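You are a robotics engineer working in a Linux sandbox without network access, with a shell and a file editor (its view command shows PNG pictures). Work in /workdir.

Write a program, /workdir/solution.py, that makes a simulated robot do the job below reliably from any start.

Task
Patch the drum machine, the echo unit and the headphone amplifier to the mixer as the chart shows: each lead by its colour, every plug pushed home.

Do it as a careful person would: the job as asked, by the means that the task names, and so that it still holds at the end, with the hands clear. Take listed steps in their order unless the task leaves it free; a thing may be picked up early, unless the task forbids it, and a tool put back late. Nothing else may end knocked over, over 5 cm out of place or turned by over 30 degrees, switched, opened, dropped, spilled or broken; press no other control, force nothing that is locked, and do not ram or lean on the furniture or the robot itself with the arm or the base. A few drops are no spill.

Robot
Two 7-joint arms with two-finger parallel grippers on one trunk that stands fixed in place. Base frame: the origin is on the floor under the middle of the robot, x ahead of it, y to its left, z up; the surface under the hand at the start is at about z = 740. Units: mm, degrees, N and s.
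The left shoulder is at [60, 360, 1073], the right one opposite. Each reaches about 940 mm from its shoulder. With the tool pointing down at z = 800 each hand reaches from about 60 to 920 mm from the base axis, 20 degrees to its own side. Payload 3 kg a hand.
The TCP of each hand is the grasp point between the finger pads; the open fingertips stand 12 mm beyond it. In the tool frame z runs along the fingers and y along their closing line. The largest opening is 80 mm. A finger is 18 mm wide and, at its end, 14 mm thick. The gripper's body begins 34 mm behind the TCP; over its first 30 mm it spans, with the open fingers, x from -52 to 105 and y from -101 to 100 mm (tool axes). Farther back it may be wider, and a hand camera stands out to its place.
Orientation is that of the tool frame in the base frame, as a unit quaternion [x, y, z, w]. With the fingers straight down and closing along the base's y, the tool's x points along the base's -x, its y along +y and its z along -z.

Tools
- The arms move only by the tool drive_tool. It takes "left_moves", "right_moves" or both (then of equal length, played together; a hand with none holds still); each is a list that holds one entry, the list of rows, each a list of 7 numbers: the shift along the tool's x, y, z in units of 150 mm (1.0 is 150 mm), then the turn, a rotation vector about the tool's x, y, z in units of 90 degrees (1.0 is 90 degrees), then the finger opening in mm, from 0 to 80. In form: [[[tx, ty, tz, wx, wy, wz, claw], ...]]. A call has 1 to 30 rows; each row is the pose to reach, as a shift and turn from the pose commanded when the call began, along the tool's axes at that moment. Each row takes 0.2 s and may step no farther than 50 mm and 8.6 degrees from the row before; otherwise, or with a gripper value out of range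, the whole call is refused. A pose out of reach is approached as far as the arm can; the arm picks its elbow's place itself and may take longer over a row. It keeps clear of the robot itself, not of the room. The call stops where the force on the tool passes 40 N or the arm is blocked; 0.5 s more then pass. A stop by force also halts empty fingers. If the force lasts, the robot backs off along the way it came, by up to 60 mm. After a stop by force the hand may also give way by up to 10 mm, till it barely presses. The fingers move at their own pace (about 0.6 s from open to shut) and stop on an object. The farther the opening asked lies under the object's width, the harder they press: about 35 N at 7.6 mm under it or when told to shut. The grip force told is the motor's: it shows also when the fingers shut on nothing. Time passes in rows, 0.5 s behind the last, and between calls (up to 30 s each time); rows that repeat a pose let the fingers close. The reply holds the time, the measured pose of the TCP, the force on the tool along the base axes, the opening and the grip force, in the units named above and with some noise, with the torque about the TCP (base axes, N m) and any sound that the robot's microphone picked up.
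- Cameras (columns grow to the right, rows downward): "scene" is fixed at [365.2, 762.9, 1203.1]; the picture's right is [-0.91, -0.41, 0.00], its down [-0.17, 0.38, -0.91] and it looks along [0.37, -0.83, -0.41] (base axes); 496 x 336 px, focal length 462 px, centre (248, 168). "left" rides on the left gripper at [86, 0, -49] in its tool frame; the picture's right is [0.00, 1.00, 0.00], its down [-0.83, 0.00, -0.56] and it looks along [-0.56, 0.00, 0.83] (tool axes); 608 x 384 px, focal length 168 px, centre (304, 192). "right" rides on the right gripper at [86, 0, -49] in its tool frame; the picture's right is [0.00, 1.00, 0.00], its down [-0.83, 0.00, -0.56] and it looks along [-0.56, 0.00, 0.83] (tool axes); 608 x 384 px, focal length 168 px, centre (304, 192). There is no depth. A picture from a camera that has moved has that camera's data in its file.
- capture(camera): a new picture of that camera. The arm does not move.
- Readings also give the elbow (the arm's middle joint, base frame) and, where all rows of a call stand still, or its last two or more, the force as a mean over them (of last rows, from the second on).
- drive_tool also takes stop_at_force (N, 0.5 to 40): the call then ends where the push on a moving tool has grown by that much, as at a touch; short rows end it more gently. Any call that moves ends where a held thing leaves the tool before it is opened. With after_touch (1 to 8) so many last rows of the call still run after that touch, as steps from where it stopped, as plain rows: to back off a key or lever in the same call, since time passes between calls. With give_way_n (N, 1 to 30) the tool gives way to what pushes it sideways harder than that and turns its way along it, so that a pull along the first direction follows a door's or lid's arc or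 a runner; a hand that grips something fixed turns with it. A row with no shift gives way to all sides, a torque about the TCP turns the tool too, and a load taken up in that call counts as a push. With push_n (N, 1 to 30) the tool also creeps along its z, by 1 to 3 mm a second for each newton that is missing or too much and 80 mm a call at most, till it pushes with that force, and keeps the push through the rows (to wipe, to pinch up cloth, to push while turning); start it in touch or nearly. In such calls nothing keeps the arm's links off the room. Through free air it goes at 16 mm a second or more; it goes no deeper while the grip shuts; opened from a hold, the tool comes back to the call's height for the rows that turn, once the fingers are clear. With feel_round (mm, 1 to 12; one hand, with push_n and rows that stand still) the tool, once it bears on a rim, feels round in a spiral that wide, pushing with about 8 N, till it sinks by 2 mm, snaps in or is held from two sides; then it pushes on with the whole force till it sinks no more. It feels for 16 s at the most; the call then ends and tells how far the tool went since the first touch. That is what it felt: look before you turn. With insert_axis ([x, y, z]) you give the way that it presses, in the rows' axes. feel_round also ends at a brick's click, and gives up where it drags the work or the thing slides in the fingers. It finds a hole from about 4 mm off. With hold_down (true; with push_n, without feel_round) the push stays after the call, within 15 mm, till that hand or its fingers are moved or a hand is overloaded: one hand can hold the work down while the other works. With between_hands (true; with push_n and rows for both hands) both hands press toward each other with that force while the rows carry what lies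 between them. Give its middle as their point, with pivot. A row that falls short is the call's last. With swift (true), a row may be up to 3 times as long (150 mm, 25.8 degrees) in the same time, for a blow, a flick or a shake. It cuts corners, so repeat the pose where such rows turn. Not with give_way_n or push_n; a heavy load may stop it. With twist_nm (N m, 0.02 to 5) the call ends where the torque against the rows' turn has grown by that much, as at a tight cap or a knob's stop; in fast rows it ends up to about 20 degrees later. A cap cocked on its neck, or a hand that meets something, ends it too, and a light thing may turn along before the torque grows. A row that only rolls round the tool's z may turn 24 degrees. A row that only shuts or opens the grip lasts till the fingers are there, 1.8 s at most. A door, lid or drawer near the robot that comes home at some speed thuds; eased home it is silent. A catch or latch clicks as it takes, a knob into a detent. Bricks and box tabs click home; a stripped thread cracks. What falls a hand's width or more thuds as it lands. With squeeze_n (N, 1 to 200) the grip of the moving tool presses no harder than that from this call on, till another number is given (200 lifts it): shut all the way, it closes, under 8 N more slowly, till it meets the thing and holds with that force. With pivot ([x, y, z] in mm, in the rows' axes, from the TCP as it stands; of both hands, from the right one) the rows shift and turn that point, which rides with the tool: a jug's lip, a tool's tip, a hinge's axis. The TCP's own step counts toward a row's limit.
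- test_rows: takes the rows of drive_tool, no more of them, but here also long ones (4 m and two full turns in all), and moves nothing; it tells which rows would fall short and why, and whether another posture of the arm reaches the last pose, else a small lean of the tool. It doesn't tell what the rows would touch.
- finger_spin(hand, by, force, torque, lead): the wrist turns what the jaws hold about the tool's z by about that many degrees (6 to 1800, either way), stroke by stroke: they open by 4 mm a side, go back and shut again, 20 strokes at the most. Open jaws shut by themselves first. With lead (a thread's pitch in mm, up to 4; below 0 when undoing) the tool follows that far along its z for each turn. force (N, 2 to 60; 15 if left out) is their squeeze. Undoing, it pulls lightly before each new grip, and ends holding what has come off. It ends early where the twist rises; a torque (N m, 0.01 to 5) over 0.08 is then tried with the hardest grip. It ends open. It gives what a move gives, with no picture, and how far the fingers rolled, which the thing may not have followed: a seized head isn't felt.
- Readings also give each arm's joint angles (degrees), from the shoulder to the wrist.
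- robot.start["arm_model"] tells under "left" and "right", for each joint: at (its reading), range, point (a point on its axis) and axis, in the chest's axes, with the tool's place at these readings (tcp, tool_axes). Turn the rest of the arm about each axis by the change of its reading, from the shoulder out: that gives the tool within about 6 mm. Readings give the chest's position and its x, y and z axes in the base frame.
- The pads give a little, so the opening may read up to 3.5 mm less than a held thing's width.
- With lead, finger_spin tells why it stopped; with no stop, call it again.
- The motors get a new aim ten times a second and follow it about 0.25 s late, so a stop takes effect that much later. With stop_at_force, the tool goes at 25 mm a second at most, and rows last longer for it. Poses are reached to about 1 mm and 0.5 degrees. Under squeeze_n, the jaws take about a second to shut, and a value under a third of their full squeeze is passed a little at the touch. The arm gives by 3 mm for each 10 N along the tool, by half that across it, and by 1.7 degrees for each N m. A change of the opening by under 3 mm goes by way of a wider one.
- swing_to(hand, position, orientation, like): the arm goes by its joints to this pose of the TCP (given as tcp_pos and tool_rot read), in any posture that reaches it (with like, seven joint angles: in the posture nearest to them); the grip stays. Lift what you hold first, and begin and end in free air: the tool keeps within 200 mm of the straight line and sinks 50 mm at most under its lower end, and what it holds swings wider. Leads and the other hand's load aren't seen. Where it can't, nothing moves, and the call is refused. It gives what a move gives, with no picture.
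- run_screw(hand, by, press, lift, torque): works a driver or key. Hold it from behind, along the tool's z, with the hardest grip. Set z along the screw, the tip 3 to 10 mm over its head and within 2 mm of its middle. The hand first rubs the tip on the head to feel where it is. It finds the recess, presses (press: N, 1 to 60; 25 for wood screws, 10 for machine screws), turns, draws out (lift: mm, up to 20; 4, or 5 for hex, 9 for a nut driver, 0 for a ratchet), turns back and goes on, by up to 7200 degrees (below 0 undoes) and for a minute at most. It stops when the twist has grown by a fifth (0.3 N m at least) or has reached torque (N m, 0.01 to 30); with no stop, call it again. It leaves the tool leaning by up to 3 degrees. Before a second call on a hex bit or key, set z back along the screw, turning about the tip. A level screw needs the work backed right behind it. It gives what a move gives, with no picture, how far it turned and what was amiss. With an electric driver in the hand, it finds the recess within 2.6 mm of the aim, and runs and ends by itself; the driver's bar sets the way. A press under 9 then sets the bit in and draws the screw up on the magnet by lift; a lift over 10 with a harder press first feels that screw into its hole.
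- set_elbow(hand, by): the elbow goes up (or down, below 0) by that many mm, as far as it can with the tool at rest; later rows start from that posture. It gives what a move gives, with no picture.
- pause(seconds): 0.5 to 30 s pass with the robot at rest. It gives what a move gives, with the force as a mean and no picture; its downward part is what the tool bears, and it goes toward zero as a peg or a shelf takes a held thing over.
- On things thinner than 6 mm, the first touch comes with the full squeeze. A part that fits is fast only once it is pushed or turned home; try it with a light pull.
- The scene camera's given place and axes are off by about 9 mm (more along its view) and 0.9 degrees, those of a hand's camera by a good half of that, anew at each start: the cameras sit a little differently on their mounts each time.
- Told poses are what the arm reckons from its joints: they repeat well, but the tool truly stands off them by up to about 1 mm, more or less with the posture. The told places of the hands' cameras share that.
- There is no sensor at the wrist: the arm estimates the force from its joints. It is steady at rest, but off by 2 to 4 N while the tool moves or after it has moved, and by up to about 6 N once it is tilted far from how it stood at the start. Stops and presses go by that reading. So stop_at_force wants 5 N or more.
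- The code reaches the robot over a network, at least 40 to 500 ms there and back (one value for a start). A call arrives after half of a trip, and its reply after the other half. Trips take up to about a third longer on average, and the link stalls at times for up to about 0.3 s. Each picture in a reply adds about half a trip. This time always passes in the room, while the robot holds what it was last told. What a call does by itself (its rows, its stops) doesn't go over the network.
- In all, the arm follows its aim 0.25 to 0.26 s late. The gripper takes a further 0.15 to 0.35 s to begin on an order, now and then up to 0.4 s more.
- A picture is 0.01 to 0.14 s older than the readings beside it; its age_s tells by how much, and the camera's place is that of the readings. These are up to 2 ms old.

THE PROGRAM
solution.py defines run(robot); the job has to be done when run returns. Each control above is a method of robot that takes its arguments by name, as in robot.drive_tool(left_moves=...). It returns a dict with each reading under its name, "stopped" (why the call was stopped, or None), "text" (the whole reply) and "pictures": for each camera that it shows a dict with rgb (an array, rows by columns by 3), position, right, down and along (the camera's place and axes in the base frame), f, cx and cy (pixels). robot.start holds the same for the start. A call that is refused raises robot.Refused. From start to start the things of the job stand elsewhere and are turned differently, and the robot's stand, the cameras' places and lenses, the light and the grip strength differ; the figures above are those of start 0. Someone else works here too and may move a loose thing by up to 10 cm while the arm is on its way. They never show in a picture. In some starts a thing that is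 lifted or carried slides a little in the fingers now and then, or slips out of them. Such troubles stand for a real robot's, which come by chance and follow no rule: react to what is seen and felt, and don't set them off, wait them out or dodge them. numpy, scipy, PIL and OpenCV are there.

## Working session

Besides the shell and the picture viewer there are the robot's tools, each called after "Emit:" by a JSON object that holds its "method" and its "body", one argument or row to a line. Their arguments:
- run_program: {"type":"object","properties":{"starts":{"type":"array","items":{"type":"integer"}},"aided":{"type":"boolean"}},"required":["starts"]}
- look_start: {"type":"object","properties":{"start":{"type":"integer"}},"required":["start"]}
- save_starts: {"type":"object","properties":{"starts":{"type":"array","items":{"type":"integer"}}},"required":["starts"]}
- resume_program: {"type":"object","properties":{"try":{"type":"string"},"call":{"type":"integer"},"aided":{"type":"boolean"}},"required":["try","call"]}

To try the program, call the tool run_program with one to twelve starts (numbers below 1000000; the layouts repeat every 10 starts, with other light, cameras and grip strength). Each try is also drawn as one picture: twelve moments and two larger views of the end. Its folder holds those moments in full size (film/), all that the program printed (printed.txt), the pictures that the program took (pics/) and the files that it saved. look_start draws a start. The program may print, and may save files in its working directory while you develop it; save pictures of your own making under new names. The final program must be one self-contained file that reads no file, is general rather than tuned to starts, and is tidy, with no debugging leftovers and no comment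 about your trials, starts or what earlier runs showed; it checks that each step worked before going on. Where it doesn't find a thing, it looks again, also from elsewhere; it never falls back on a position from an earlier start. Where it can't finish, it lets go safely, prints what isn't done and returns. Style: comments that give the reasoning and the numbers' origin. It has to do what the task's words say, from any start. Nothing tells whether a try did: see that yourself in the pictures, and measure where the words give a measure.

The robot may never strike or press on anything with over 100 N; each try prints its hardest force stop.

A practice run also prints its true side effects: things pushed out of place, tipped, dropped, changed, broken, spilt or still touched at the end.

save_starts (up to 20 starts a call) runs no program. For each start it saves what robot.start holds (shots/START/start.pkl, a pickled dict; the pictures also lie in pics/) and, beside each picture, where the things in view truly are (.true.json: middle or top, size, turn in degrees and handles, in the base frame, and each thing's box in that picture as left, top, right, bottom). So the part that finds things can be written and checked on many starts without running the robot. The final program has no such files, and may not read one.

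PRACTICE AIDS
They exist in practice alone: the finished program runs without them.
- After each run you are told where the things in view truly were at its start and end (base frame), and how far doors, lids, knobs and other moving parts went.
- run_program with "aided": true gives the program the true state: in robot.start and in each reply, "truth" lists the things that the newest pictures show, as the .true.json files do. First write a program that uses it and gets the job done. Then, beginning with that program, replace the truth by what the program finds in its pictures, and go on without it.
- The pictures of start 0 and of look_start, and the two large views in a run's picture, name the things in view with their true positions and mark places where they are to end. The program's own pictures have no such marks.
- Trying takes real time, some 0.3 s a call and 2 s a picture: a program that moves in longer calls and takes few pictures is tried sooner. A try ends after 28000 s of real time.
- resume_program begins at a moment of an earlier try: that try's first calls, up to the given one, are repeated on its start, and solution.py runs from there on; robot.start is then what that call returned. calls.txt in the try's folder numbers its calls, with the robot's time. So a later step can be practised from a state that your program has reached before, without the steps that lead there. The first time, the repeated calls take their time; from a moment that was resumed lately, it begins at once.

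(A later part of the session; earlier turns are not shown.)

View /workdir/v/a.png

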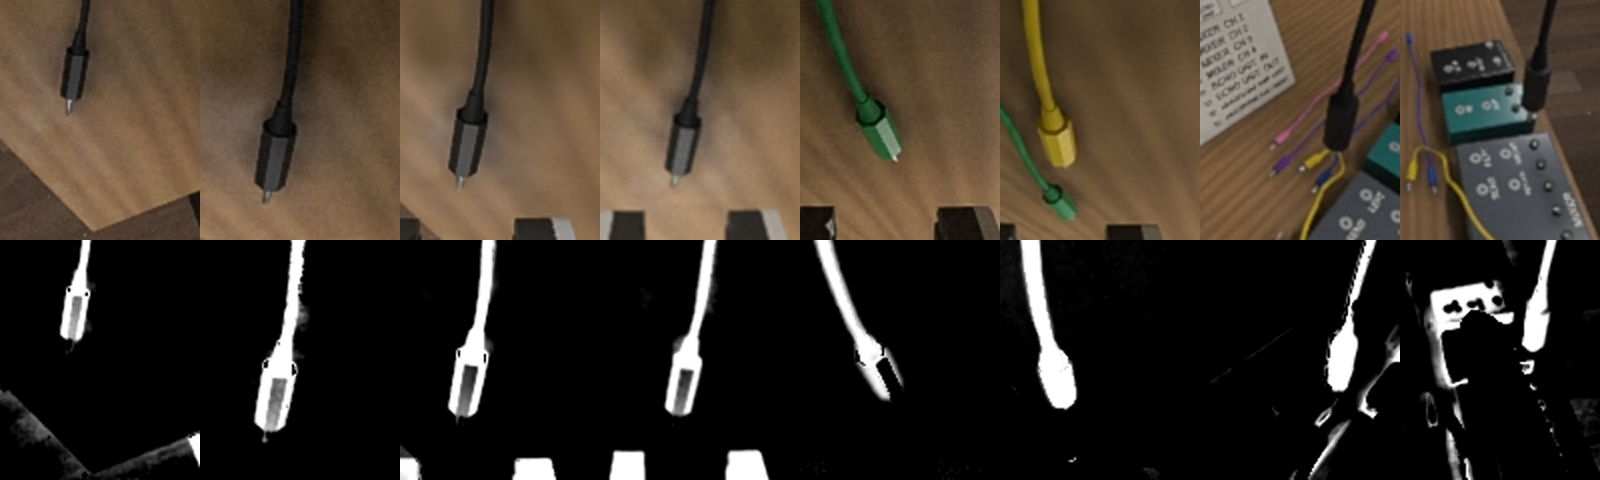

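```bash
cd /workdir && wc -l src/*.py && cat src/g_job.py
```

```text
   93 src/a_base.py
  183 src/b_boxes.py
  232 src/c_leads.py
   96 src/d_room.py
  186 src/e_arms.py
  119 src/f_grasp.py
  600 src/g_job.py
 1509 total


# ---------------------------------------------------------------- the job

# The chart, back row of jacks first: the hand leans over the front row to reach it.
PATCH = {
    "yellow": (("drum machine", "HAT"), ("mixer", "CH 3")),
    "red": (("drum machine", "KICK"), ("mixer", "CH 1")),
    "green": (("drum machine", "TOM"), ("mixer", "CH 4")),
    "orange": (("drum machine", "SNARE"), ("mixer", "CH 2")),
    "blue": (("echo unit", "IN"), ("mixer", "SEND")),
    "purple": (("echo unit", "OUT"), ("mixer", "RETURN")),
    "pink": (("headphone amp", "LEFT"), ("mixer", "LEFT")),
    "black": (("headphone amp", "RIGHT"), ("mixer", "RIGHT")),
}

# Poses (x, y, z, yaw, pitch, roll) for the left and the right hand that show the desk from many sides.
SURVEY = [
    ((680, 260, 900, 0, 15, 0), (680, -240, 900, 0, 15, 0)),
    ((690, 90, 900, 0, 15, 0), (690, -420, 900, 0, 15, 0)),
    ((790, 240, 900, 0, 0, 0), (790, -260, 900, 0, 0, 0)),
    ((720, 150, 880, -80, 10, 0), (720, -330, 880, 80, 10, 0)),
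    ((700, 230, 920, 60, 10, -15), (700, -300, 920, -60, 10, 15)),
    ((640, 150, 860, 0, -15, 0), (640, -300, 860, 0, -15, 0)),
    ((740, 30, 930, 0, 0, 0), (740, -450, 930, 0, 0, 0)),
    ((740, 350, 930, 0, 0, 0), (740, -130, 930, 0, 0, 0)),
]
CRUISE = DESK + 240.0  # over the loops of plugged leads
LEAN = 22.0            # of the hand as it plugs in: the cable passes the palm, the camera clears the knobs
HOLD = 20.0            # from the barrel's face back to the TCP: the fingertips end 5.5 mm over the panel
TIP_UP = 12.0          # of a plug that is handed over
LEAD = 338.0           # from barrel to barrel
HANDING = -102.0       # where a handed plug's pin points, for the left hand: across the desk, a little to the front


def handing_axis(hand):
    return -tool(HANDING * SIDE[hand], 90 - TIP_UP)[:, 2]


def from_behind(hand):
    """Tool axes that take a handed plug, with the camera on top: the cable droops under the hand."""
    return tool(HANDING * SIDE[hand] + 180, 90 + TIP_UP - LEAN)


def across(axis, toward):
    """Tool axes that pinch a pin from the side, slanting 10 degrees to its barrel, with the camera on the pin's side."""
    toward = unit(toward - axis * (toward @ axis))
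    return np.column_stack([axis, np.cross(toward, axis), toward]) @ turn([0, 1, 0], -10)


def on_barrel(width):
    """The pads give a little: the 12 mm barrel reads 11, a pin or a cable 2.5."""
    return 9.3 < width < 12.8


class Job:
    def __init__(self, robot):
        self.arms = Arms(robot)
        self.room = None
        self.missed = {colour: [] for colour in PATCH}        # colour: places where a grasp has failed
        self.offsets = dict.fromkeys(HANDS, np.zeros(3))      # hand: TCP from the hole when the pin is in it

    # ------------------------------------------------------------ getting about

    def route(self, hand, tcp, axes, height=CRUISE):
        """Up, across and down."""
        here, now = self.arms.pose(hand)
        corners = [within_reach(hand, [*here[:2], max(here[2], height)], now),
                   within_reach(hand, [*tcp[:2], max(tcp[2], height)], axes)]
        return corners + [(np.array(tcp, float), axes)]

    def travel(self, hand, tcp, axes, height=CRUISE):
        self.arms.follow({hand: self.route(hand, tcp, axes, height)})

    def park(self, *hands):
        """Out to the side. The elbow creeps round from move to move, and is put back on top here."""
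        places = {hand: np.array([690.0, 520 * SIDE[hand], 1030.0]) for hand in hands}
        self.arms.follow({hand: self.route(hand, places[hand], tool(0)) for hand in hands})
        for hand in hands:
            if abs(self.arms.joints(hand)[2]) > 10:
                self.arms.swing(hand, places[hand], tool(0), like=[-14, 20, 0, 105, 0, 55, -14])

    # ------------------------------------------------------------ looking

    def survey(self, shift):
        views = []
        for poses in SURVEY:
            self.arms.follow({hand: [within_reach(hand, np.add(p[:3], shift), tool(*p[3:]))]
                              for hand, p in zip(HANDS, poses)})
            views += [self.arms.look(hand) for hand in HANDS]
        boxes = find_boxes(views[:4] + views[10:])
        if len(boxes) < len(PANELS):
            raise Trouble("not all four boxes were found")
        self.arms.mounts, self.arms.whites, boxes = calibrate(views, boxes)
        for view in views:
            view.white = self.arms.whites[view.hand]
        chart = find_chart([views[i] for i in (2, 3, 4, 5, 12, 15)], boxes)
        if chart is None:
            raise Trouble("the chart was not found")
        self.room = Room(boxes, chart, find_desk_edge([views[i] for i in (0, 1, 2, 3, 10, 11)], boxes))

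    def scan(self, hand, places):
        """Look down at the desk from these places of the TCP."""
        views = []
        self.arms.opening[hand] = 80.0
        for place in places:
            self.travel(hand, *within_reach(hand, place, tool(0)), place[2] if views else CRUISE)
            views.append(self.arms.look(hand))
        return views

    def loose_plugs(self, views, colour, low, high):
        """Without the plugs that are in, and without dark things beyond the desk or a lead's length."""
        room = self.room
        anchors = [room.jack(key) for key in PATCH[colour] if key in room.plugged]
        return [p for p in find_plugs(views, room.boxes, colour, low, high)
                if room.chart.distance(p.middle) > 3 and p.middle[0] > room.edge + 10
                and all(np.linalg.norm(p.middle - anchor) < LEAD - 30 for anchor in anchors)
                and all(np.linalg.norm(p.middle - room.jack(key) - BARREL * UP) > 22 for key in room.plugged)]

    def search(self, hand, colour, jack, wide):
        """The loose plugs of a colour and the views that show them: first where the lead is likely to lie."""
        side, edge = SIDE[hand], self.room.edge
        places = [(790, jack[1] + side * out, DESK + 180) for out in (270, 160, 30, -110)]
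        views, ys = self.scan(hand, places), [place[1] for place in places]
        plugs = self.loose_plugs(views, colour, (edge, min(ys) - 130, LYING), (980, max(ys) + 130, LYING + 20))
        if wide or not plugs:
            ys = jack[1] + side * np.array([-200, -70, 60, 190, 320])
            views += self.scan(hand, [(660, y, CRUISE) for y in ys] + [(780, y, CRUISE) for y in ys[::-2]])
            for box in self.room.boxes.values():
                self.room.track(box, [v for v in views if np.linalg.norm(v.eye - box.middle) < 300])
            plugs = self.loose_plugs(views, colour, (edge, jack[1] - 450, LYING), (980, jack[1] + 450, DESK + 100))
        if not plugs:
            raise Trouble(f"no loose {colour} plug in sight")
        return plugs, views

    # ------------------------------------------------------------ a lead under a box

    def trapping_box(self, views, colour, plugs):
        """The box that stands on this lead, its side, and how far from its back the cable goes in; or None."""
        depths = np.arange(0.0, 90)
        for box, side in itertools.product(self.room.boxes.values(), (-1, 1)):
            # One plug lies beside the box, and its cable heads for it.
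            if not any(box.distance(p.middle) < 170 and side * box.local(p.middle)[1] > box.half[1]
                       and box.local(p.middle)[0] < box.half[0] and side * p.axis[1] > 0 for p in plugs):
                continue
            wall = np.array([[box.place(box.half[0] - d, side * (box.half[1] + out)) for d in depths] for out in (4, 6)])
            wall[..., 2] = DESK + 2
            shown = agreed(seen_in(views, self.room.boxes, colour, [colour_maps(v)[colour] for v in views], wall)).mean(0)
            # Short of the foot's middle, 12 mm in, a cable slides out by itself.
            if shown.max() - np.median(shown) > 0.3 and shown.argmax() > 8:
                return box, side, depths[shown.argmax()]
        return None

    def free_lead(self, box, side, depth):
        """One hand tips the box up by a plug that is home in it, while the other sweeps the cable out behind."""
        arms, hand = self.arms, "left" if side > 0 else "right"
        helper, ahead = OTHER[hand], heading(box.yaw)
        handles = [key for key in self.room.plugged if key[0] == box.name]
        if not handles:
            raise Trouble(f"the {box.name} stands on a lead and has no plug yet to lift it by")
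        jack = self.room.jack(max(handles, key=lambda key: box.panel["jacks"][key[1]][0]))
        tips = box.place(box.half[0] - depth - 38, side * (box.half[1] + 20))
        stroke = [finger_pose(tips + way * ahead, tool(box.yaw - 90 * side, -25), DESK - 3) for way in (0, depth + 56)]
        self.touch_down(hand, *stroke[0])
        axes, tcp = tool(box.yaw, -LEAN), jack + HOLD * UP
        arms.opening[helper] = 26.0
        self.travel(helper, tcp + 40 * UP - 45 * ahead, axes)
        arms.follow({helper: [(tcp + 8 * UP - 22 * ahead, axes), (tcp, axes)]}, step=8)
        try:
            if not on_barrel(arms.grip(helper, 0)):
                raise Trouble("the standing plug was missed")
            # The box tips 9 degrees on its front feet, 12 mm in from the edge. The plug has some
            # 8 degrees of play in its jack, so the hand rolls by more to bring the far corner up too.
            feet = box.place(12 - box.half[0], 0, DESK - box.middle[2])
            tip = turn(heading(box.yaw + 90), -9)
            roll = turn(ahead, 13 * side) @ tip
            arms.move(helper, feet + tip @ (jack - feet) + roll @ (HOLD * UP), roll @ axes, step=3)
            self.mark("lifted", *HANDS)
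            self.sweep(hand, stroke)
            self.mark("shifted", hand)
        finally:
            if self.holds(helper):
                arms.move(helper, tcp + 2 * UP, axes, step=3)
                arms.feel(helper, -14 * UP, 14)
        self.let_go(helper)
        self.park(helper)
        self.lift_off(hand, ahead)
        self.mark("back", hand)

    # ------------------------------------------------------------ taking a plug from the desk

    def touch_down(self, hand, tcp, axes):
        self.arms.opening[hand] = 0.0
        self.travel(hand, *within_reach(hand, tcp - 24 * axes[:, 2], axes))
        self.arms.feel(hand, tcp - self.arms.pose(hand)[0], 6, step=1.5)

    def sweep(self, hand, poses):
        """From a touch of the desk along the poses, 1.2 mm over it: the rubber pads stick where they rub."""
        arms = self.arms
        rise = (arms.pose(hand)[0][2] - poses[0][0][2] + 1.2) * UP
        arms.move(hand, poses[0][0] + rise, poses[0][1])
        for tcp, axes in poses[1:]:
            for _ in range(4):
                if not arms.drive({hand: arms.path(hand, [(tcp + rise, axes)], 5)[:30]}, stop_at_force=12)["stopped"]:
                    break
                self.mark("rubbed", hand)
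                arms.move(hand, arms.pose(hand)[0] + 1.5 * UP)
                rise += 0.8 * UP

    def lift_off(self, hand, stroke):
        tcp, axes = self.arms.pose(hand)
        self.arms.follow({hand: [within_reach(hand, tcp - 4 * unit(stroke) + up * UP, axes) for up in (10, 60)]}, step=14)

    def rake(self, hand, poses):
        self.touch_down(hand, *poses[0])
        self.sweep(hand, poses)
        self.mark("raked", hand)
        self.lift_off(hand, poses[-1][0] - poses[0][0])

    def take(self, hand, colour, grasp, clutter):
        """Look at the plug from close by and grip its barrel; returns the plug in the tool's axes."""
        arms = self.arms
        arms.opening[hand] = grasp.opening
        self.travel(hand, *within_reach(hand, grasp.tcp - 105 * grasp.axes[:, 2], grasp.axes))
        views = [arms.look(hand)]
        arms.move(hand, *within_reach(hand, grasp.tcp - 42 * grasp.axes[:, 2], grasp.axes))
        views.append(arms.look(hand))
        low, high = grasp.plug.middle - [18, 18, 10], grasp.plug.middle + [18, 18, 10]
        plugs = self.loose_plugs(views, colour, np.maximum(low, [0, -np.inf, LYING]), high)
        if not plugs:
            raise Trouble(f"the {colour} plug is not where it seemed from afar")
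        # Fingertips that stay 4.7 mm up pass over another lead's cable, and still have the barrel's flank.
        spares = (4.7, 1.5) if crowded(views, self.room.boxes, colour, plugs[0]) else (1.5,)
        plan = next(filter(None, (choose_grasp(self.room, hand, plugs[0], clutter, spare) for spare in spares)), None)
        self.mark("note", "spares", spares, plugs[0].middle, plugs[0].score, plan and plan[1].tcp)
        if not plan:
            raise Trouble(f"the {colour} plug lies less handily than it seemed from afar")
        grasp = plan[1]
        arms.opening[hand] = grasp.opening
        arms.move(hand, *within_reach(hand, grasp.tcp - 42 * grasp.axes[:, 2], grasp.axes))
        arms.move(hand, grasp.tcp - 14 * grasp.axes[:, 2], grasp.axes, step=12)
        arms.feel(hand, grasp.tcp - arms.pose(hand)[0], 12)
        if np.linalg.norm(arms.pose(hand)[0] - grasp.tcp) > 5:
            raise Trouble(f"the fingers came down on something beside the {colour} plug")
        if len(spares) > 1:
            arms.settle(hand, grasp.tcp, grasp.axes)
        if not on_barrel(arms.grip(hand, 0)):
            self.mark("note", "width", arms.width(hand))
            arms.grip(hand, grasp.opening)
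            raise Trouble(f"the fingers did not shut on the {colour} barrel alone")
        self.mark("taken", hand)
        tcp, axes = arms.pose(hand)
        arms.move(hand, tcp + 20 * UP, step=10)
        return Plug(grasp.held.middle + (grasp.tcp - tcp) @ axes * [1, 0, 1], grasp.held.axis)

    # ------------------------------------------------------------ turning it in the hand

    def retake(self, hand, plug):
        """Take the barrel from behind, as for plugging in, while the other hand holds the pin."""
        arms, helper = self.arms, OTHER[hand]
        tcp, axes = plug.at(BARREL - HOLD), from_behind(hand)
        arms.opening[hand] = 28.0
        arms.move(hand, *within_reach(hand, tcp + 40 * axes[:, 0] - 35 * axes[:, 2], axes))
        self.mark("behind", hand, helper)
        arms.move(hand, tcp, axes, step=10)
        arms.settle(hand, tcp, axes)
        if not on_barrel(arms.grip(hand, 0)):
            arms.grip(hand, 28)
            raise Trouble("the plug was not taken from the other hand")
        arms.grip(helper, 30)
        self.mark("retaken", hand, helper)
        tcp, axes = arms.pose(helper)
        arms.move(helper, tcp - 50 * axes[:, 2], step=20)
        arms.move(helper, tcp - 150 * axes[:, 2])

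    def regrip(self, hand, held, place):
        """A plug from the desk lies across the fingers. The other hand holds its pin while this one
        comes again from behind. The pin is turned a quarter in between, so that each hand's closing
< truncated lines 288-318 >
....pose(helper)[0] - (BARREL + 12 + gap) * plug.axis, plug.axis))

    def pinch(self, hand, tcp, axes, axis):
        """Shut on a pin; at tcp the fingers would touch the barrel's face. Returns their likely gap to it."""
        arms, opening = self.arms, self.arms.opening[hand]
        # If the fingers shut on the barrel's edge, the plug sticks out farther than thought.
        for gap in (2.5, 6.0, 10.0):
            arms.move(hand, tcp + gap * axis, axes, step=14)
            arms.settle(hand, tcp + gap * axis, axes)
            if 1.2 < arms.grip(hand, 0) < 6:
                return max(gap - 2, 2.5)
            missed = arms.width(hand) <= 1.2
            arms.grip(hand, opening)
            if missed:
                break
        raise Trouble("the second hand missed the pin")

    def catch(self, hand, colour):
        """The lead hangs from one hand, and the other takes its lower plug by the pin; returns it in that hand's axes."""
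        arms, helper, side = self.arms, OTHER[hand], SIDE[hand]
        top = np.array([700.0, 0, DESK + 640])
        plug = Plug(top + [15, 48 * side, -303], -UP)
        looks = [tool(side * yaw, 75) for yaw in (-130, -80)]
        looks = [(plug.middle - 80 * axes[:, 2], axes) for axes in looks]
        arms.opening[helper] = 80.0
        here, now = arms.pose(hand)
        arms.follow({hand: [within_reach(hand, [*here[:2], top[2]], now), within_reach(hand, top, now)],
                     helper: [(looks[0][0] - 60 * looks[0][1][:, 2], looks[0][1])]}, step=28)
        for _ in range(2):
            # The swing of the hanging lead dies down to a third each second or so.
            arms.call("pause", seconds=3)
            views = []
            for pose in looks:
                arms.move(helper, *pose)
                views.append(arms.look(helper))
            plugs = find_plugs(views, self.room.boxes, colour, plug.middle - 55, plug.middle + 55)
            self.mark("plans", plugs=plugs, plans=[])
            if plugs:
                break
        else:
            raise Trouble(f"the hanging {colour} plug is not in sight")
        plug = plugs[0]
        axes = across(plug.axis, heading(90 * side))
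        # The pin lies 3 mm beyond the TCP, and a finger's flank 10 mm from its middle line at that slant.
        tcp = plug.at(BARREL + 10) - 3 * axes[:, 2]
        arms.opening[helper] = 36.0
        arms.follow({helper: [(tcp - 80 * axes[:, 2], axes), (tcp - 30 * axes[:, 2], axes)]})
        self.mark("catching", helper)
        self.pinch(helper, tcp, axes, plug.axis)
        self.mark("caught", helper)
        tcp, axes = arms.pose(helper)
        return Plug((plug.middle - tcp) @ axes * [1, 0, 1], plug.axis @ axes * [1, 0, 1])

    def carry(self, hand, key):
        """Bring both ends over the jack, never more than 240 mm apart: one hand pin down, the other beside it."""
        arms, helper, side = self.arms, OTHER[hand], SIDE[hand]
        jack, axes = self.room.jack(key), tool(self.room.boxes[key[0]].yaw, -LEAN)
        vise = arms.pose(helper)[0]
        arms.move(hand, vise + [-20, 10 * side, 210], step=24)
        # The helper rolls its plug's cable from above by the back to below, so that it stays behind both hands.
        arms.follow({hand: [(vise + [-60, 70 * side, 140], axes)],
                     helper: [(vise + [40, -50 * side, 10], across(-heading(0), heading(90 * side)))]})
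        self.mark("carried", hand, helper)
        arms.follow({hand: [(jack + [-30, 0, 320], axes)],
                     helper: [(jack + [50, -125 * side, 275], tool(-90 * side, 75))]})
        arms.follow({hand: [(jack + [-30, 0, 200], axes)],
                     helper: [(jack + [50, -115 * side, 225], tool(-90 * side, 75))]})
        self.mark("carried", hand, helper)

    def hand_back(self, hand, held, jack):
        """The helper turns the caught plug's barrel toward the first hand, which takes it."""
        arms, helper = self.arms, OTHER[hand]
        plug = Plug(jack + [-20, -45 * SIDE[hand], 245], handing_axis(hand))
        axes = across(plug.axis, heading(0))
        behind = from_behind(hand)
        arms.follow({hand: [within_reach(hand, plug.at(-110) + 90 * UP, behind)]})
        arms.move(helper, plug.middle - axes @ held.middle, axes)
        if not self.holds(helper):
            raise Trouble("the plug slipped out")
        tcp, axes = arms.pose(helper)
        self.retake(hand, Plug(tcp + axes @ held.middle, plug.axis))

    # ------------------------------------------------------------ plugging in

    def aim(self, hand, key):
        """Bring the plug over its jack, pin down, and find the hole; returns it and the tool's axes."""
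        arms, box = self.arms, self.room.boxes[key[0]]
        axes, hover = tool(box.yaw, -LEAN), self.room.jack(key) - 30 * heading(box.yaw)
        corners = [within_reach(hand, [*hover[:2], min(arms.pose(hand)[0][2], DESK + 225)], axes)]
        for height, yaw in ((50, 0), (100, 14), (100, -14)):
            corners.append(within_reach(hand, hover + (HOLD + PIN + height) * UP, tool(box.yaw + yaw, -LEAN)))
            arms.follow({hand: corners}, step=24)
            if not on_barrel(arms.width(hand)):
                raise Trouble("the plug slipped out")
            self.mark("hover", hand)
            self.room.track(box, [arms.look(hand)])
            axes, jack, corners = tool(box.yaw + yaw, -LEAN), self.room.jack(key), []
            arms.move(hand, jack + (HOLD + PIN + 22) * UP, axes, step=16)
            hole = centre_jack(arms.look(hand), jack, 9.0)
            if hole is not None:
                box.middle += hole - jack
                return hole, axes
        raise Trouble(f"{key[1]} of the {key[0]} is not in sight")

    def push_home(self, hand, hole, axes):
        """Lower the pin into the hole and push until the jack snaps, at about 10 N; False if it does not."""
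        arms = self.arms

        def short():
            return arms.pose(hand)[0][2] - hole[2] - HOLD

        def snapped(reply):
            self.mark("push", hand, reply=reply, hole=hole)
            return "snap" in str(reply.get("heard"))

        arms.settle(hand, hole + self.offsets[hand] + (HOLD + PIN + 9) * UP, axes, 0.4)
        home = snapped(arms.feel(hand, -(short() + 4) * UP, 8))
        if not home and short() > 5:
            down = list(map(float, -UP @ axes))
            home = snapped(arms.drive({hand: [arms.pose(hand)] * 2}, push_n=16, feel_round=6, insert_axis=down))
            if not home and short() > 7:
                return False
        home = snapped(arms.feel(hand, -(max(short(), 0) + 14) * UP, 16)) or home
        if not home:
            # The fingertips may have met the panel first: take the barrel higher up.
            arms.grip(hand, 18)
            arms.move(hand, arms.pose(hand)[0] + 6 * UP, step=4)
            return on_barrel(arms.grip(hand, 0)) and snapped(arms.feel(hand, -20 * UP, 22))
        # The two arms' small errors put each pin off the TCP in much the same way.
        self.offsets[hand] = (self.offsets[hand] + (arms.pose(hand)[0] - hole) * [1, 1, 0]) / 2
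        return True

    def let_go(self, hand):
        """Back off a standing plug toward the robot, where its cable is not, and rise."""
        arms = self.arms
        arms.grip(hand, 20)
        tcp, axes = arms.pose(hand)
        arms.move(hand, tcp - 30 * axes[:, 2], step=10)
        arms.follow({hand: [(tcp - 90 * axes[:, 2], axes), within_reach(hand, [tcp[0] - 35, tcp[1], CRUISE], tool(0))]})

    # ------------------------------------------------------------ lead by lead

    def near_hand(self, colour):
        outer, inner = PATCH[colour]
        return "left" if self.room.jack(outer)[1] > self.room.jack(inner)[1] else "right"

    def open_ends(self, colour):
        return [key for key in PATCH[colour] if key not in self.room.plugged]

    def anchor(self, colour):
        """The jack that holds the lead, or else the first one that it goes to."""
        return self.room.jack(min(PATCH[colour], key=lambda key: key not in self.room.plugged))

    def plug_one(self, colour, wide):
        """Put one more plug of this lead in, or clear the way for it."""
        room, hand, ends = self.room, self.near_hand(colour), self.open_ends(colour)
        side, tethered, anchor = SIDE[hand], len(ends) == 1, self.anchor(colour)
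        if abs(self.arms.joints(hand)[2]) > 40:
            self.park(hand)
        plugs, views = self.search(hand, colour, anchor, wide)
        trap = not tethered and self.trapping_box(views, colour, plugs)
        if trap:
            return self.free_lead(*trap)
        clutter = clutter_measure(views, room.boxes, colour)
        plans = [choose_grasp(room, hand, plug, clutter) for plug in plugs
                 if all(np.linalg.norm(plug.middle - place) > 12 for place in self.missed[colour])]
        plans = [(cost + 15 * (1 - grasp.plug.score), grasp) for cost, grasp in filter(None, plans)]
        self.mark("plans", plugs=plugs, plans=plans)
        if not plans:
            self.missed[colour] = []
            stroke = choose_stroke(room, hand, plugs[:2])
            if stroke is None:
                raise Trouble(f"the {colour} plug lies where the hand cannot get at it")
            return self.rake(hand, stroke)
        grasp = min(plans, key=lambda plan: plan[0])[1]
        self.missed[colour].append(grasp.plug.middle)
        held = self.take(hand, colour, grasp, clutter)
        self.missed[colour] = []
        if tethered:
            self.regrip(hand, held, np.array([min(anchor[0] + 20, 710), np.clip(anchor[1], -300, 300), DESK + 290]))
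        else:
            # The mixer's end goes first: there the helper can stay close with the other end.
            self.regrip(hand, held, np.array([750.0, 200 * side, DESK + 360]))
            caught = self.catch(hand, colour)
            self.carry(hand, ends[1])
            self.plug_in(hand, colour, ends[1])
            self.hand_back(hand, caught, room.jack(ends[1]))
        self.park(OTHER[hand])
        return self.plug_in(hand, colour, ends[0])

    def plug_in(self, hand, colour, key):
        for _ in range(2):
            if self.push_home(hand, *self.aim(hand, key)):
                self.room.plugged[key] = colour
                self.let_go(hand)
                self.mark("left", hand)
                return
            self.arms.move(hand, self.arms.pose(hand)[0] + 60 * UP, step=10)
        raise Trouble(f"the {colour} plug did not go into {key[1]}")

    def holds(self, hand):
        return self.arms.opening[hand] == 0 and self.arms.width(hand) > 1.2

    def lay_down(self, hand, colour):
        """Put the held lead on the desk behind the boxes, stretched out as far as it is free."""
        near, anchor = self.near_hand(colour), self.anchor(colour)
        x, out = self.room.back() + 55, SIDE[hand] * np.array([0, 1, 0])
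        spot = np.array([x, anchor[1], DESK + 48]) + (170 if hand == near else 120) * out
        # The hand slants toward its shoulder, to reach that far.
        axes = tool(bearing(shoulder(hand) - spot), 20)
        if len(self.open_ends(colour)) == 1:
            self.travel(hand, *within_reach(hand, spot, axes))
        else:
            spot += 100 * out
            self.travel(hand, *within_reach(hand, spot - 280 * out + 320 * UP, axes), DESK + 370)
            self.arms.move(hand, *within_reach(hand, spot, axes), step=24)

    def recover(self, colour):
        """Lay down whatever is held, and bring both hands clear."""
        arms = self.arms
        keeper = max((hand for hand in HANDS if self.holds(hand)), key=arms.width, default=None)
        for hand in sorted(HANDS, key=lambda hand: hand == keeper):
            for attempt in range(2):
                try:
                    if hand == keeper and attempt == 0:
                        self.lay_down(hand, colour)
                    if arms.opening[hand] == 0:
                        arms.grip(hand, 24)
                    tcp, axes = arms.pose(hand)
                    arms.move(hand, *within_reach(hand, tcp - 70 * axes[:, 2] + 40 * attempt * UP, axes), step=14)
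                    self.park(hand)
                    break
                except Trouble as trouble:
                    print(f"The {hand} hand was held up on its way clear: {trouble}")

    def inspect(self):
        """Look at all panels once more: a jack whose hole shows in two pictures has lost its plug."""
        for hand in HANDS:
            keys = [key for key, colour in self.room.plugged.items() if self.near_hand(colour) == hand]
            ys = [self.room.jack(key)[1] for key in keys]
            views = self.scan(hand, [(660, y, CRUISE) for y in np.linspace(min(ys), max(ys), 4)]) if keys else []
            self.park(hand)
            for key in keys:
                if sum(centre_jack(view, self.room.jack(key), 5.0) is not None for view in views) > 1:
                    print(f"{key[1]} of the {key[0]} is open again")
                    del self.room.plugged[key]

    def patch_all(self, most_steps):
        """A lead that has failed three times waits for the others, which may be what is in its way."""
        setbacks, steps, wide, last = dict.fromkeys(PATCH, 0), dict.fromkeys(PATCH, 0), False, None
        while todo := [colour for colour in PATCH if self.open_ends(colour) and steps[colour] < most_steps]:
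            colour = min(todo, key=lambda colour: setbacks[colour] // 3)
            steps[colour] += 1
            try:
                if last and self.near_hand(last) != self.near_hand(colour):
                    self.park(self.near_hand(last))
                self.plug_one(colour, wide and colour == last)
                wide = False
            except Trouble as trouble:
                print(f"{colour} lead: {trouble}")
                self.mark("trouble", *HANDS)
                self.recover(colour)
                setbacks[colour] += 1
                wide = True
            last = colour


def run(robot):
    job = Job(robot)
    try:
        for shift in ((0, 0, 0), (-25, 45, 25), (-25, -45, 25)):
            try:
                job.survey(shift)
                break
            except Trouble as trouble:
                print(f"Looking over the desk: {trouble}")
        job.park(*HANDS)
        if job.room is None:
            print("Not done: the boxes were not found, so no lead is patched.")
            return
        for most_steps in (9, 5):
            job.patch_all(most_steps)
            job.park(*HANDS)
            job.inspect()
            if not any(map(job.open_ends, PATCH)):
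                print("All eight leads are patched.")
                return
    except Trouble as trouble:
        print(f"The arms were held up: {trouble}")
    for colour in PATCH:
        for box, label in job.open_ends(colour) if job.room else PATCH[colour]:
            print(f"Not done: the {colour} lead is not in {label} of the {box}.")
```

```bash
cd /workdir && cat src/a_base.py src/e_arms.py
```

```text
"""Patch the drum machine, the echo unit and the headphone amplifier to the mixer."""
import itertools

import cv2
import numpy as np
from scipy import ndimage
from scipy.optimize import least_squares, minimize
from scipy.spatial.transform import Rotation

UP = np.array([0.0, 0.0, 1.0])
HANDS = ("left", "right")
SIDE = {"left": 1.0, "right": -1.0}
OTHER = {"left": "right", "right": "left"}
DESK = 740.0


class Trouble(Exception):
    """A step did not work; the caller looks afresh and tries again."""


# ---------------------------------------------------------------- geometry

def unit(v):
    v = np.asarray(v, float)
    return v / np.maximum(np.linalg.norm(v, axis=-1, keepdims=True), 1e-9)


def turn(axis, degrees):
    return Rotation.from_rotvec(unit(axis) * np.radians(degrees)).as_matrix()


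def heading(degrees):
    return np.array([np.cos(np.radians(degrees)), np.sin(np.radians(degrees)), 0.0])


def bearing(v):
    return np.degrees(np.arctan2(v[1], v[0]))


def tool(yaw, pitch=0.0, roll=0.0):
    """Tool axes. All zero: fingers down, camera on the robot's side. Pitch above 0 raises the camera."""
    return turn(UP, yaw) @ np.diag([-1.0, 1.0, -1.0]) @ turn([0, 1, 0], pitch) @ turn([1, 0, 0], roll)


def grid(*axes):
    return np.stack(np.meshgrid(*axes, indexing="ij"), -1)


class View:
    """A picture with its camera's place, corrected by the camera's measured mounting error."""

    def __init__(self, picture, hand, tcp, axes, opening, mount):
        self.rgb = np.asarray(picture["rgb"], np.float32)
        self.grey = self.rgb.mean(2)
        self.f, self.centre = picture["f"], np.array([picture["cx"], picture["cy"]], float)
        self.told_eye = np.array(picture["position"], float)
        self.told_axes = np.column_stack([picture["right"], picture["down"], picture["along"]]).astype(float)
        self.hand, self.tcp, self.tool, self.opening = hand, tcp, axes, opening
        self.white = np.ones(3, np.float32)
        self.remount(mount)

    def remount(self, mount):
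        """mount: shift (mm) and turn (degrees) of the camera along its own axes."""
        self.cache = {}
        self.eye = self.told_eye + self.told_axes @ mount[:3]
        self.axes = self.told_axes @ Rotation.from_rotvec(mount[3:], degrees=True).as_matrix()

    def project(self, points):
        """Pixel places (the first pixel's middle is 0); far outside for what lies behind the camera."""
        q = (np.asarray(points, float) - self.eye) @ self.axes
        uv = self.centre - 0.5 + self.f * q[..., :2] / np.maximum(q[..., 2:], 1.0)
        return np.where(q[..., 2:] > 1.0, uv, -999.0)

    def ray(self, uv):
        xy = (np.asarray(uv, float) + 0.5 - self.centre) / self.f
        return unit(np.concatenate([xy, np.ones_like(xy[..., :1])], -1) @ self.axes.T)

    def on_level(self, uv, z):
        d = self.ray(uv)
        return self.eye + d * ((z - self.eye[2]) / np.minimum(d[..., 2], -1e-3))[..., None]

    def sample(self, image, points, outside=0.0):
        """The image's values where these points of the room show."""
        uv = np.clip(self.project(points), -999, 9999).astype(np.float32)
        count = uv[..., 0].size
        flat = np.pad(uv.reshape(-1, 2), ((0, -count % 256), (0, 0))).reshape(-1, 256, 2)
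        out = cv2.remap(image, flat, None, cv2.INTER_LINEAR, borderValue=(outside,) * 4)
        return out.reshape((-1,) + image.shape[2:])[:count].reshape(uv.shape[:-1] + image.shape[2:])

    def sees(self, points, margin=4):
        uv = self.project(points)
        size = np.array(self.rgb.shape[1::-1])
        return np.all((uv > margin) & (uv < size - 1 - margin), -1)


# ---------------------------------------------------------------- the arms

def shoulder(hand):
    return np.array([60.0, 360.0 * SIDE[hand], 1073.0])


def forearm(hand, tcp, axes):
    """The wrist's middle, and the direction from there to the elbow when that is on top.

    From the arm model: the last axis starts 207 mm behind the TCP and 88 mm beside the wrist,
    and the two links are 327 and 393 mm long.
    """
    along = axes[:, 2]
    home = shoulder(hand) - (tcp - 207 * along)
    wrist = tcp - 207 * along + 88 * unit(home - along * (home @ along))
    reach, home = np.linalg.norm(shoulder(hand) - wrist), unit(shoulder(hand) - wrist)
    bend = np.arccos(np.clip((reach ** 2 + 393 ** 2 - 327 ** 2) / (2 * 393 * reach), -1, 1))
    return wrist, home * np.cos(bend) + unit(UP - home * home[2]) * np.sin(bend)


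def posture(hand, tcp, axes):
    """The wrist's distance from the shoulder (719 at most) and the last joint's angle (-209 to 119)."""
    wrist, to_elbow = forearm(hand, tcp, axes)
    joint = SIDE[hand] * np.degrees(np.arctan2(to_elbow @ axes[:, 1], to_elbow @ axes[:, 0]))
    return np.linalg.norm(shoulder(hand) - wrist), (joint + 225) % 360 - 225


def in_reach(hand, tcp, axes):
    reach, joint = posture(hand, tcp, axes)
    return reach < 713 and -194 < joint < 104


def within_reach(hand, tcp, axes):
    """A pose on the way, drawn toward the shoulder and turned off the last joint's stops as far as need be."""
    tcp = np.array(tcp, float)
    for _ in range(200):
        reach, joint = posture(hand, tcp, axes)
        if reach < 712:
            break
        tcp += 4 * unit((shoulder(hand) - tcp) * [1, 1, 0])
    return tcp, axes @ turn(UP, SIDE[hand] * (joint - np.clip(joint, -200, 110)))


def lean_and_yaw(hand, axes, joint):
    """Tool axes as a lean (rotation vector) from straight down, after a yaw that counts turns as the last joint does."""
    lean = unit(np.cross(-UP, axes[:, 2])) * np.arccos(np.clip(-axes[2, 2], -1, 1))
    yaw = bearing(-Rotation.from_rotvec(-lean).apply(axes[:, 0]))
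    return np.append(np.degrees(lean), yaw + 360 * np.round((SIDE[hand] * joint - yaw) / 360))


def between(start, end, step):
    """Poses on a straight line from start to end, each given as (place, lean and yaw); a row may turn 8.6 degrees."""
    def turns(count):
        now = np.linspace(start[1], end[1], count + 1)
        return Rotation.from_rotvec(now[:, :3], degrees=True) * Rotation.from_matrix([tool(yaw) for yaw in now[:, 3]])

    fine = turns(20)
    angle = 20 * np.degrees((fine[:-1].inv() * fine[1:]).magnitude().max())
    count = int(np.ceil(max(np.linalg.norm(end[0] - start[0]) / step, angle / 8, 1e-6)))
    return list(zip(np.linspace(start[0], end[0], count + 1), turns(count).as_matrix()))[1:]


def finger_points(opening):
    return np.concatenate([grid([-9, 0, 9], s * (opening / 2 + np.array(ys)), [z]).reshape(-1, 3)
                           for s in (-1, 1) for ys, z in (([0, 7, 14], 12), ([0, 16], -4), ([8, 24], -20))])


# The hand's outline in its own axes: palm, the block opposite the camera, the camera, the wrist.
BODY_POINTS = np.concatenate([
    grid([-20, 20], np.linspace(-101, 101, 15), [-35, -60, -90]).reshape(-1, 3),
    grid([-52, -36], [-22, 0, 22], [-43, -80]).reshape(-1, 3),
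    [(x, y, z) for y in (-14, 14) for x, z in ((96, -51), (110, -71), (75, -62), (50, -80))],
    [55 * heading(a) - z * UP for a in range(0, 360, 30) for z in (115, 160, 210)]])


def arm_gap(room, hand, tcp, axes, opening):
    """How far hand and forearm stay from the room. The fingers' place is known 2 mm better than the rest."""
    body, fingers = (tcp + points @ axes.T for points in (BODY_POINTS, finger_points(opening)))
    wrist, to_elbow = forearm(hand, tcp, axes)
    # The forearm is a row of balls 120 mm thick. Its end is wider, and dips when the wrist bends sideways.
    balls = wrist + np.multiply.outer([0, 50, 100, 160], to_elbow)
    radius = 60 + 35 * abs(unit(np.cross(to_elbow, axes[:, 2]))[2])
    return min(room.clearance(body).min(), body[:, 2].min() - DESK, room.clearance(fingers).min() + 2,
               room.clearance(balls).min() - radius)


class Arms:
    """The robot's two arms and hand cameras."""

    def __init__(self, robot):
        self.robot, self.told = robot, dict(robot.start)
        self.opening = dict.fromkeys(HANDS, 80.0)
        self.mounts = dict.fromkeys(HANDS, np.zeros(6))
        self.whites = dict.fromkeys(HANDS, np.ones(3, np.float32))

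    def call(self, control, **arguments):
        try:
            reply = getattr(self.robot, control)(**arguments)
        except self.robot.Refused as refusal:
            raise Trouble(f"{control} was refused: {refusal}") from None
        self.told.update(reply)
        return reply

    def pose(self, hand):
        return np.array(self.told[hand + "_tcp_pos"]), Rotation.from_quat(self.told[hand + "_tool_rot"]).as_matrix()

    def joints(self, hand):
        return self.told[hand + "_joint angles"]

    def width(self, hand):
        return self.told[hand + "_grip_width"]

    def look(self, hand):
        picture = self.call("capture", camera=hand)["pictures"][hand]
        view = View(picture, hand, *self.pose(hand), self.width(hand), self.mounts[hand])
        view.white = self.whites[hand]
        return view

    def rows(self, hand, poses):
        tcp, axes = self.pose(hand)
        return [[[*map(float, (p - tcp) @ axes / 150),
                  *map(float, Rotation.from_matrix(axes.T @ r).as_rotvec(degrees=True) / 90), self.opening[hand]]
                 for p, r in poses]]

    def drive(self, paths, **options):
        """One call that takes each hand through its poses."""
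        count = max(map(len, paths.values()))
        moves = {hand + "_moves": self.rows(hand, poses + poses[-1:] * (count - len(poses)))
                 for hand, poses in paths.items()}
        return self.call("drive_tool", **moves, **options)

    def path(self, hand, corners, step):
        tcp, axes = self.pose(hand)
        stops = [(tcp, lean_and_yaw(hand, axes, self.joints(hand)[6]))]
        stops += [(p, lean_and_yaw(hand, r, posture(hand, p, r)[1])) for p, r in corners]
        return [pose for a, b in zip(stops, stops[1:]) for pose in between(a, b, step)]

    def misses(self, hand, tcp, axes):
        """Whether the tool is more than 10 mm or 8 degrees from that pose."""
        here, now = self.pose(hand)
        return np.linalg.norm(here - tcp) > 10 or np.trace(now.T @ axes) < 2.98

    def follow(self, corners, step=36.0):
        """Take each hand through its list of corner poses; raises Trouble if it is stopped or falls short."""
        paths = {hand: self.path(hand, poses, step) for hand, poses in corners.items()}
        count = max(map(len, paths.values()))
        paths = {hand: [poses[(k + 1) * len(poses) // (count + 1)] for k in range(count)] for hand, poses in paths.items()}
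        # Up to 22 rows keep a call's whole turn under 180 degrees.
        for first in range(0, count, 22):
            part = {hand: poses[first:first + 22] for hand, poses in paths.items()}
            stopped = self.drive(part)["stopped"]
            for hand, poses in part.items():
                # Rows count from the commanded pose, which a push leaves some way from the measured one.
                if not stopped and self.misses(hand, *poses[-1]):
                    stopped = self.drive({hand: self.path(hand, poses[-1:], step)[:22]})["stopped"]
                if stopped or self.misses(hand, *poses[-1]):
                    raise Trouble(stopped or f"the {hand} hand fell short of {poses[-1][0].round()}")

    def move(self, hand, tcp, axes=None, step=36.0):
        self.follow({hand: [(np.asarray(tcp, float), self.pose(hand)[1] if axes is None else axes)]}, step)

    def settle(self, hand, tcp, axes, within=0.5):
        """Friction in the joints leaves the tool up to a millimetre or two off; nudge it to the place."""
        for _ in range(4):
            if np.linalg.norm(self.pose(hand)[0] - tcp) > within:
                self.move(hand, tcp, axes)

    def swing(self, hand, tcp, axes, like):
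        self.call("swing_to", hand=hand, position=list(map(float, tcp)), like=like,
                  orientation=list(map(float, Rotation.from_matrix(axes).as_quat())))

    def feel(self, hand, shift, force, step=2.0):
        """Shift slowly, up to a touch of that force. The stop comes 0.25 s late: at 10 mm/s, some 8 N later."""
        tcp, axes = self.pose(hand)
        count = int(np.clip(np.ceil(np.linalg.norm(shift) / step), 1, 30))
        return self.drive({hand: [(tcp + shift * (k + 1) / count, axes) for k in range(count)]}, stop_at_force=force)

    def grip(self, hand, opening):
        """Set the fingers, and tell how wide they stay."""
        self.opening[hand] = float(opening)
        for _ in range(3):
            if not self.drive({hand: [self.pose(hand)] * 3})["stopped"]:
                break
        return self.width(hand)
```

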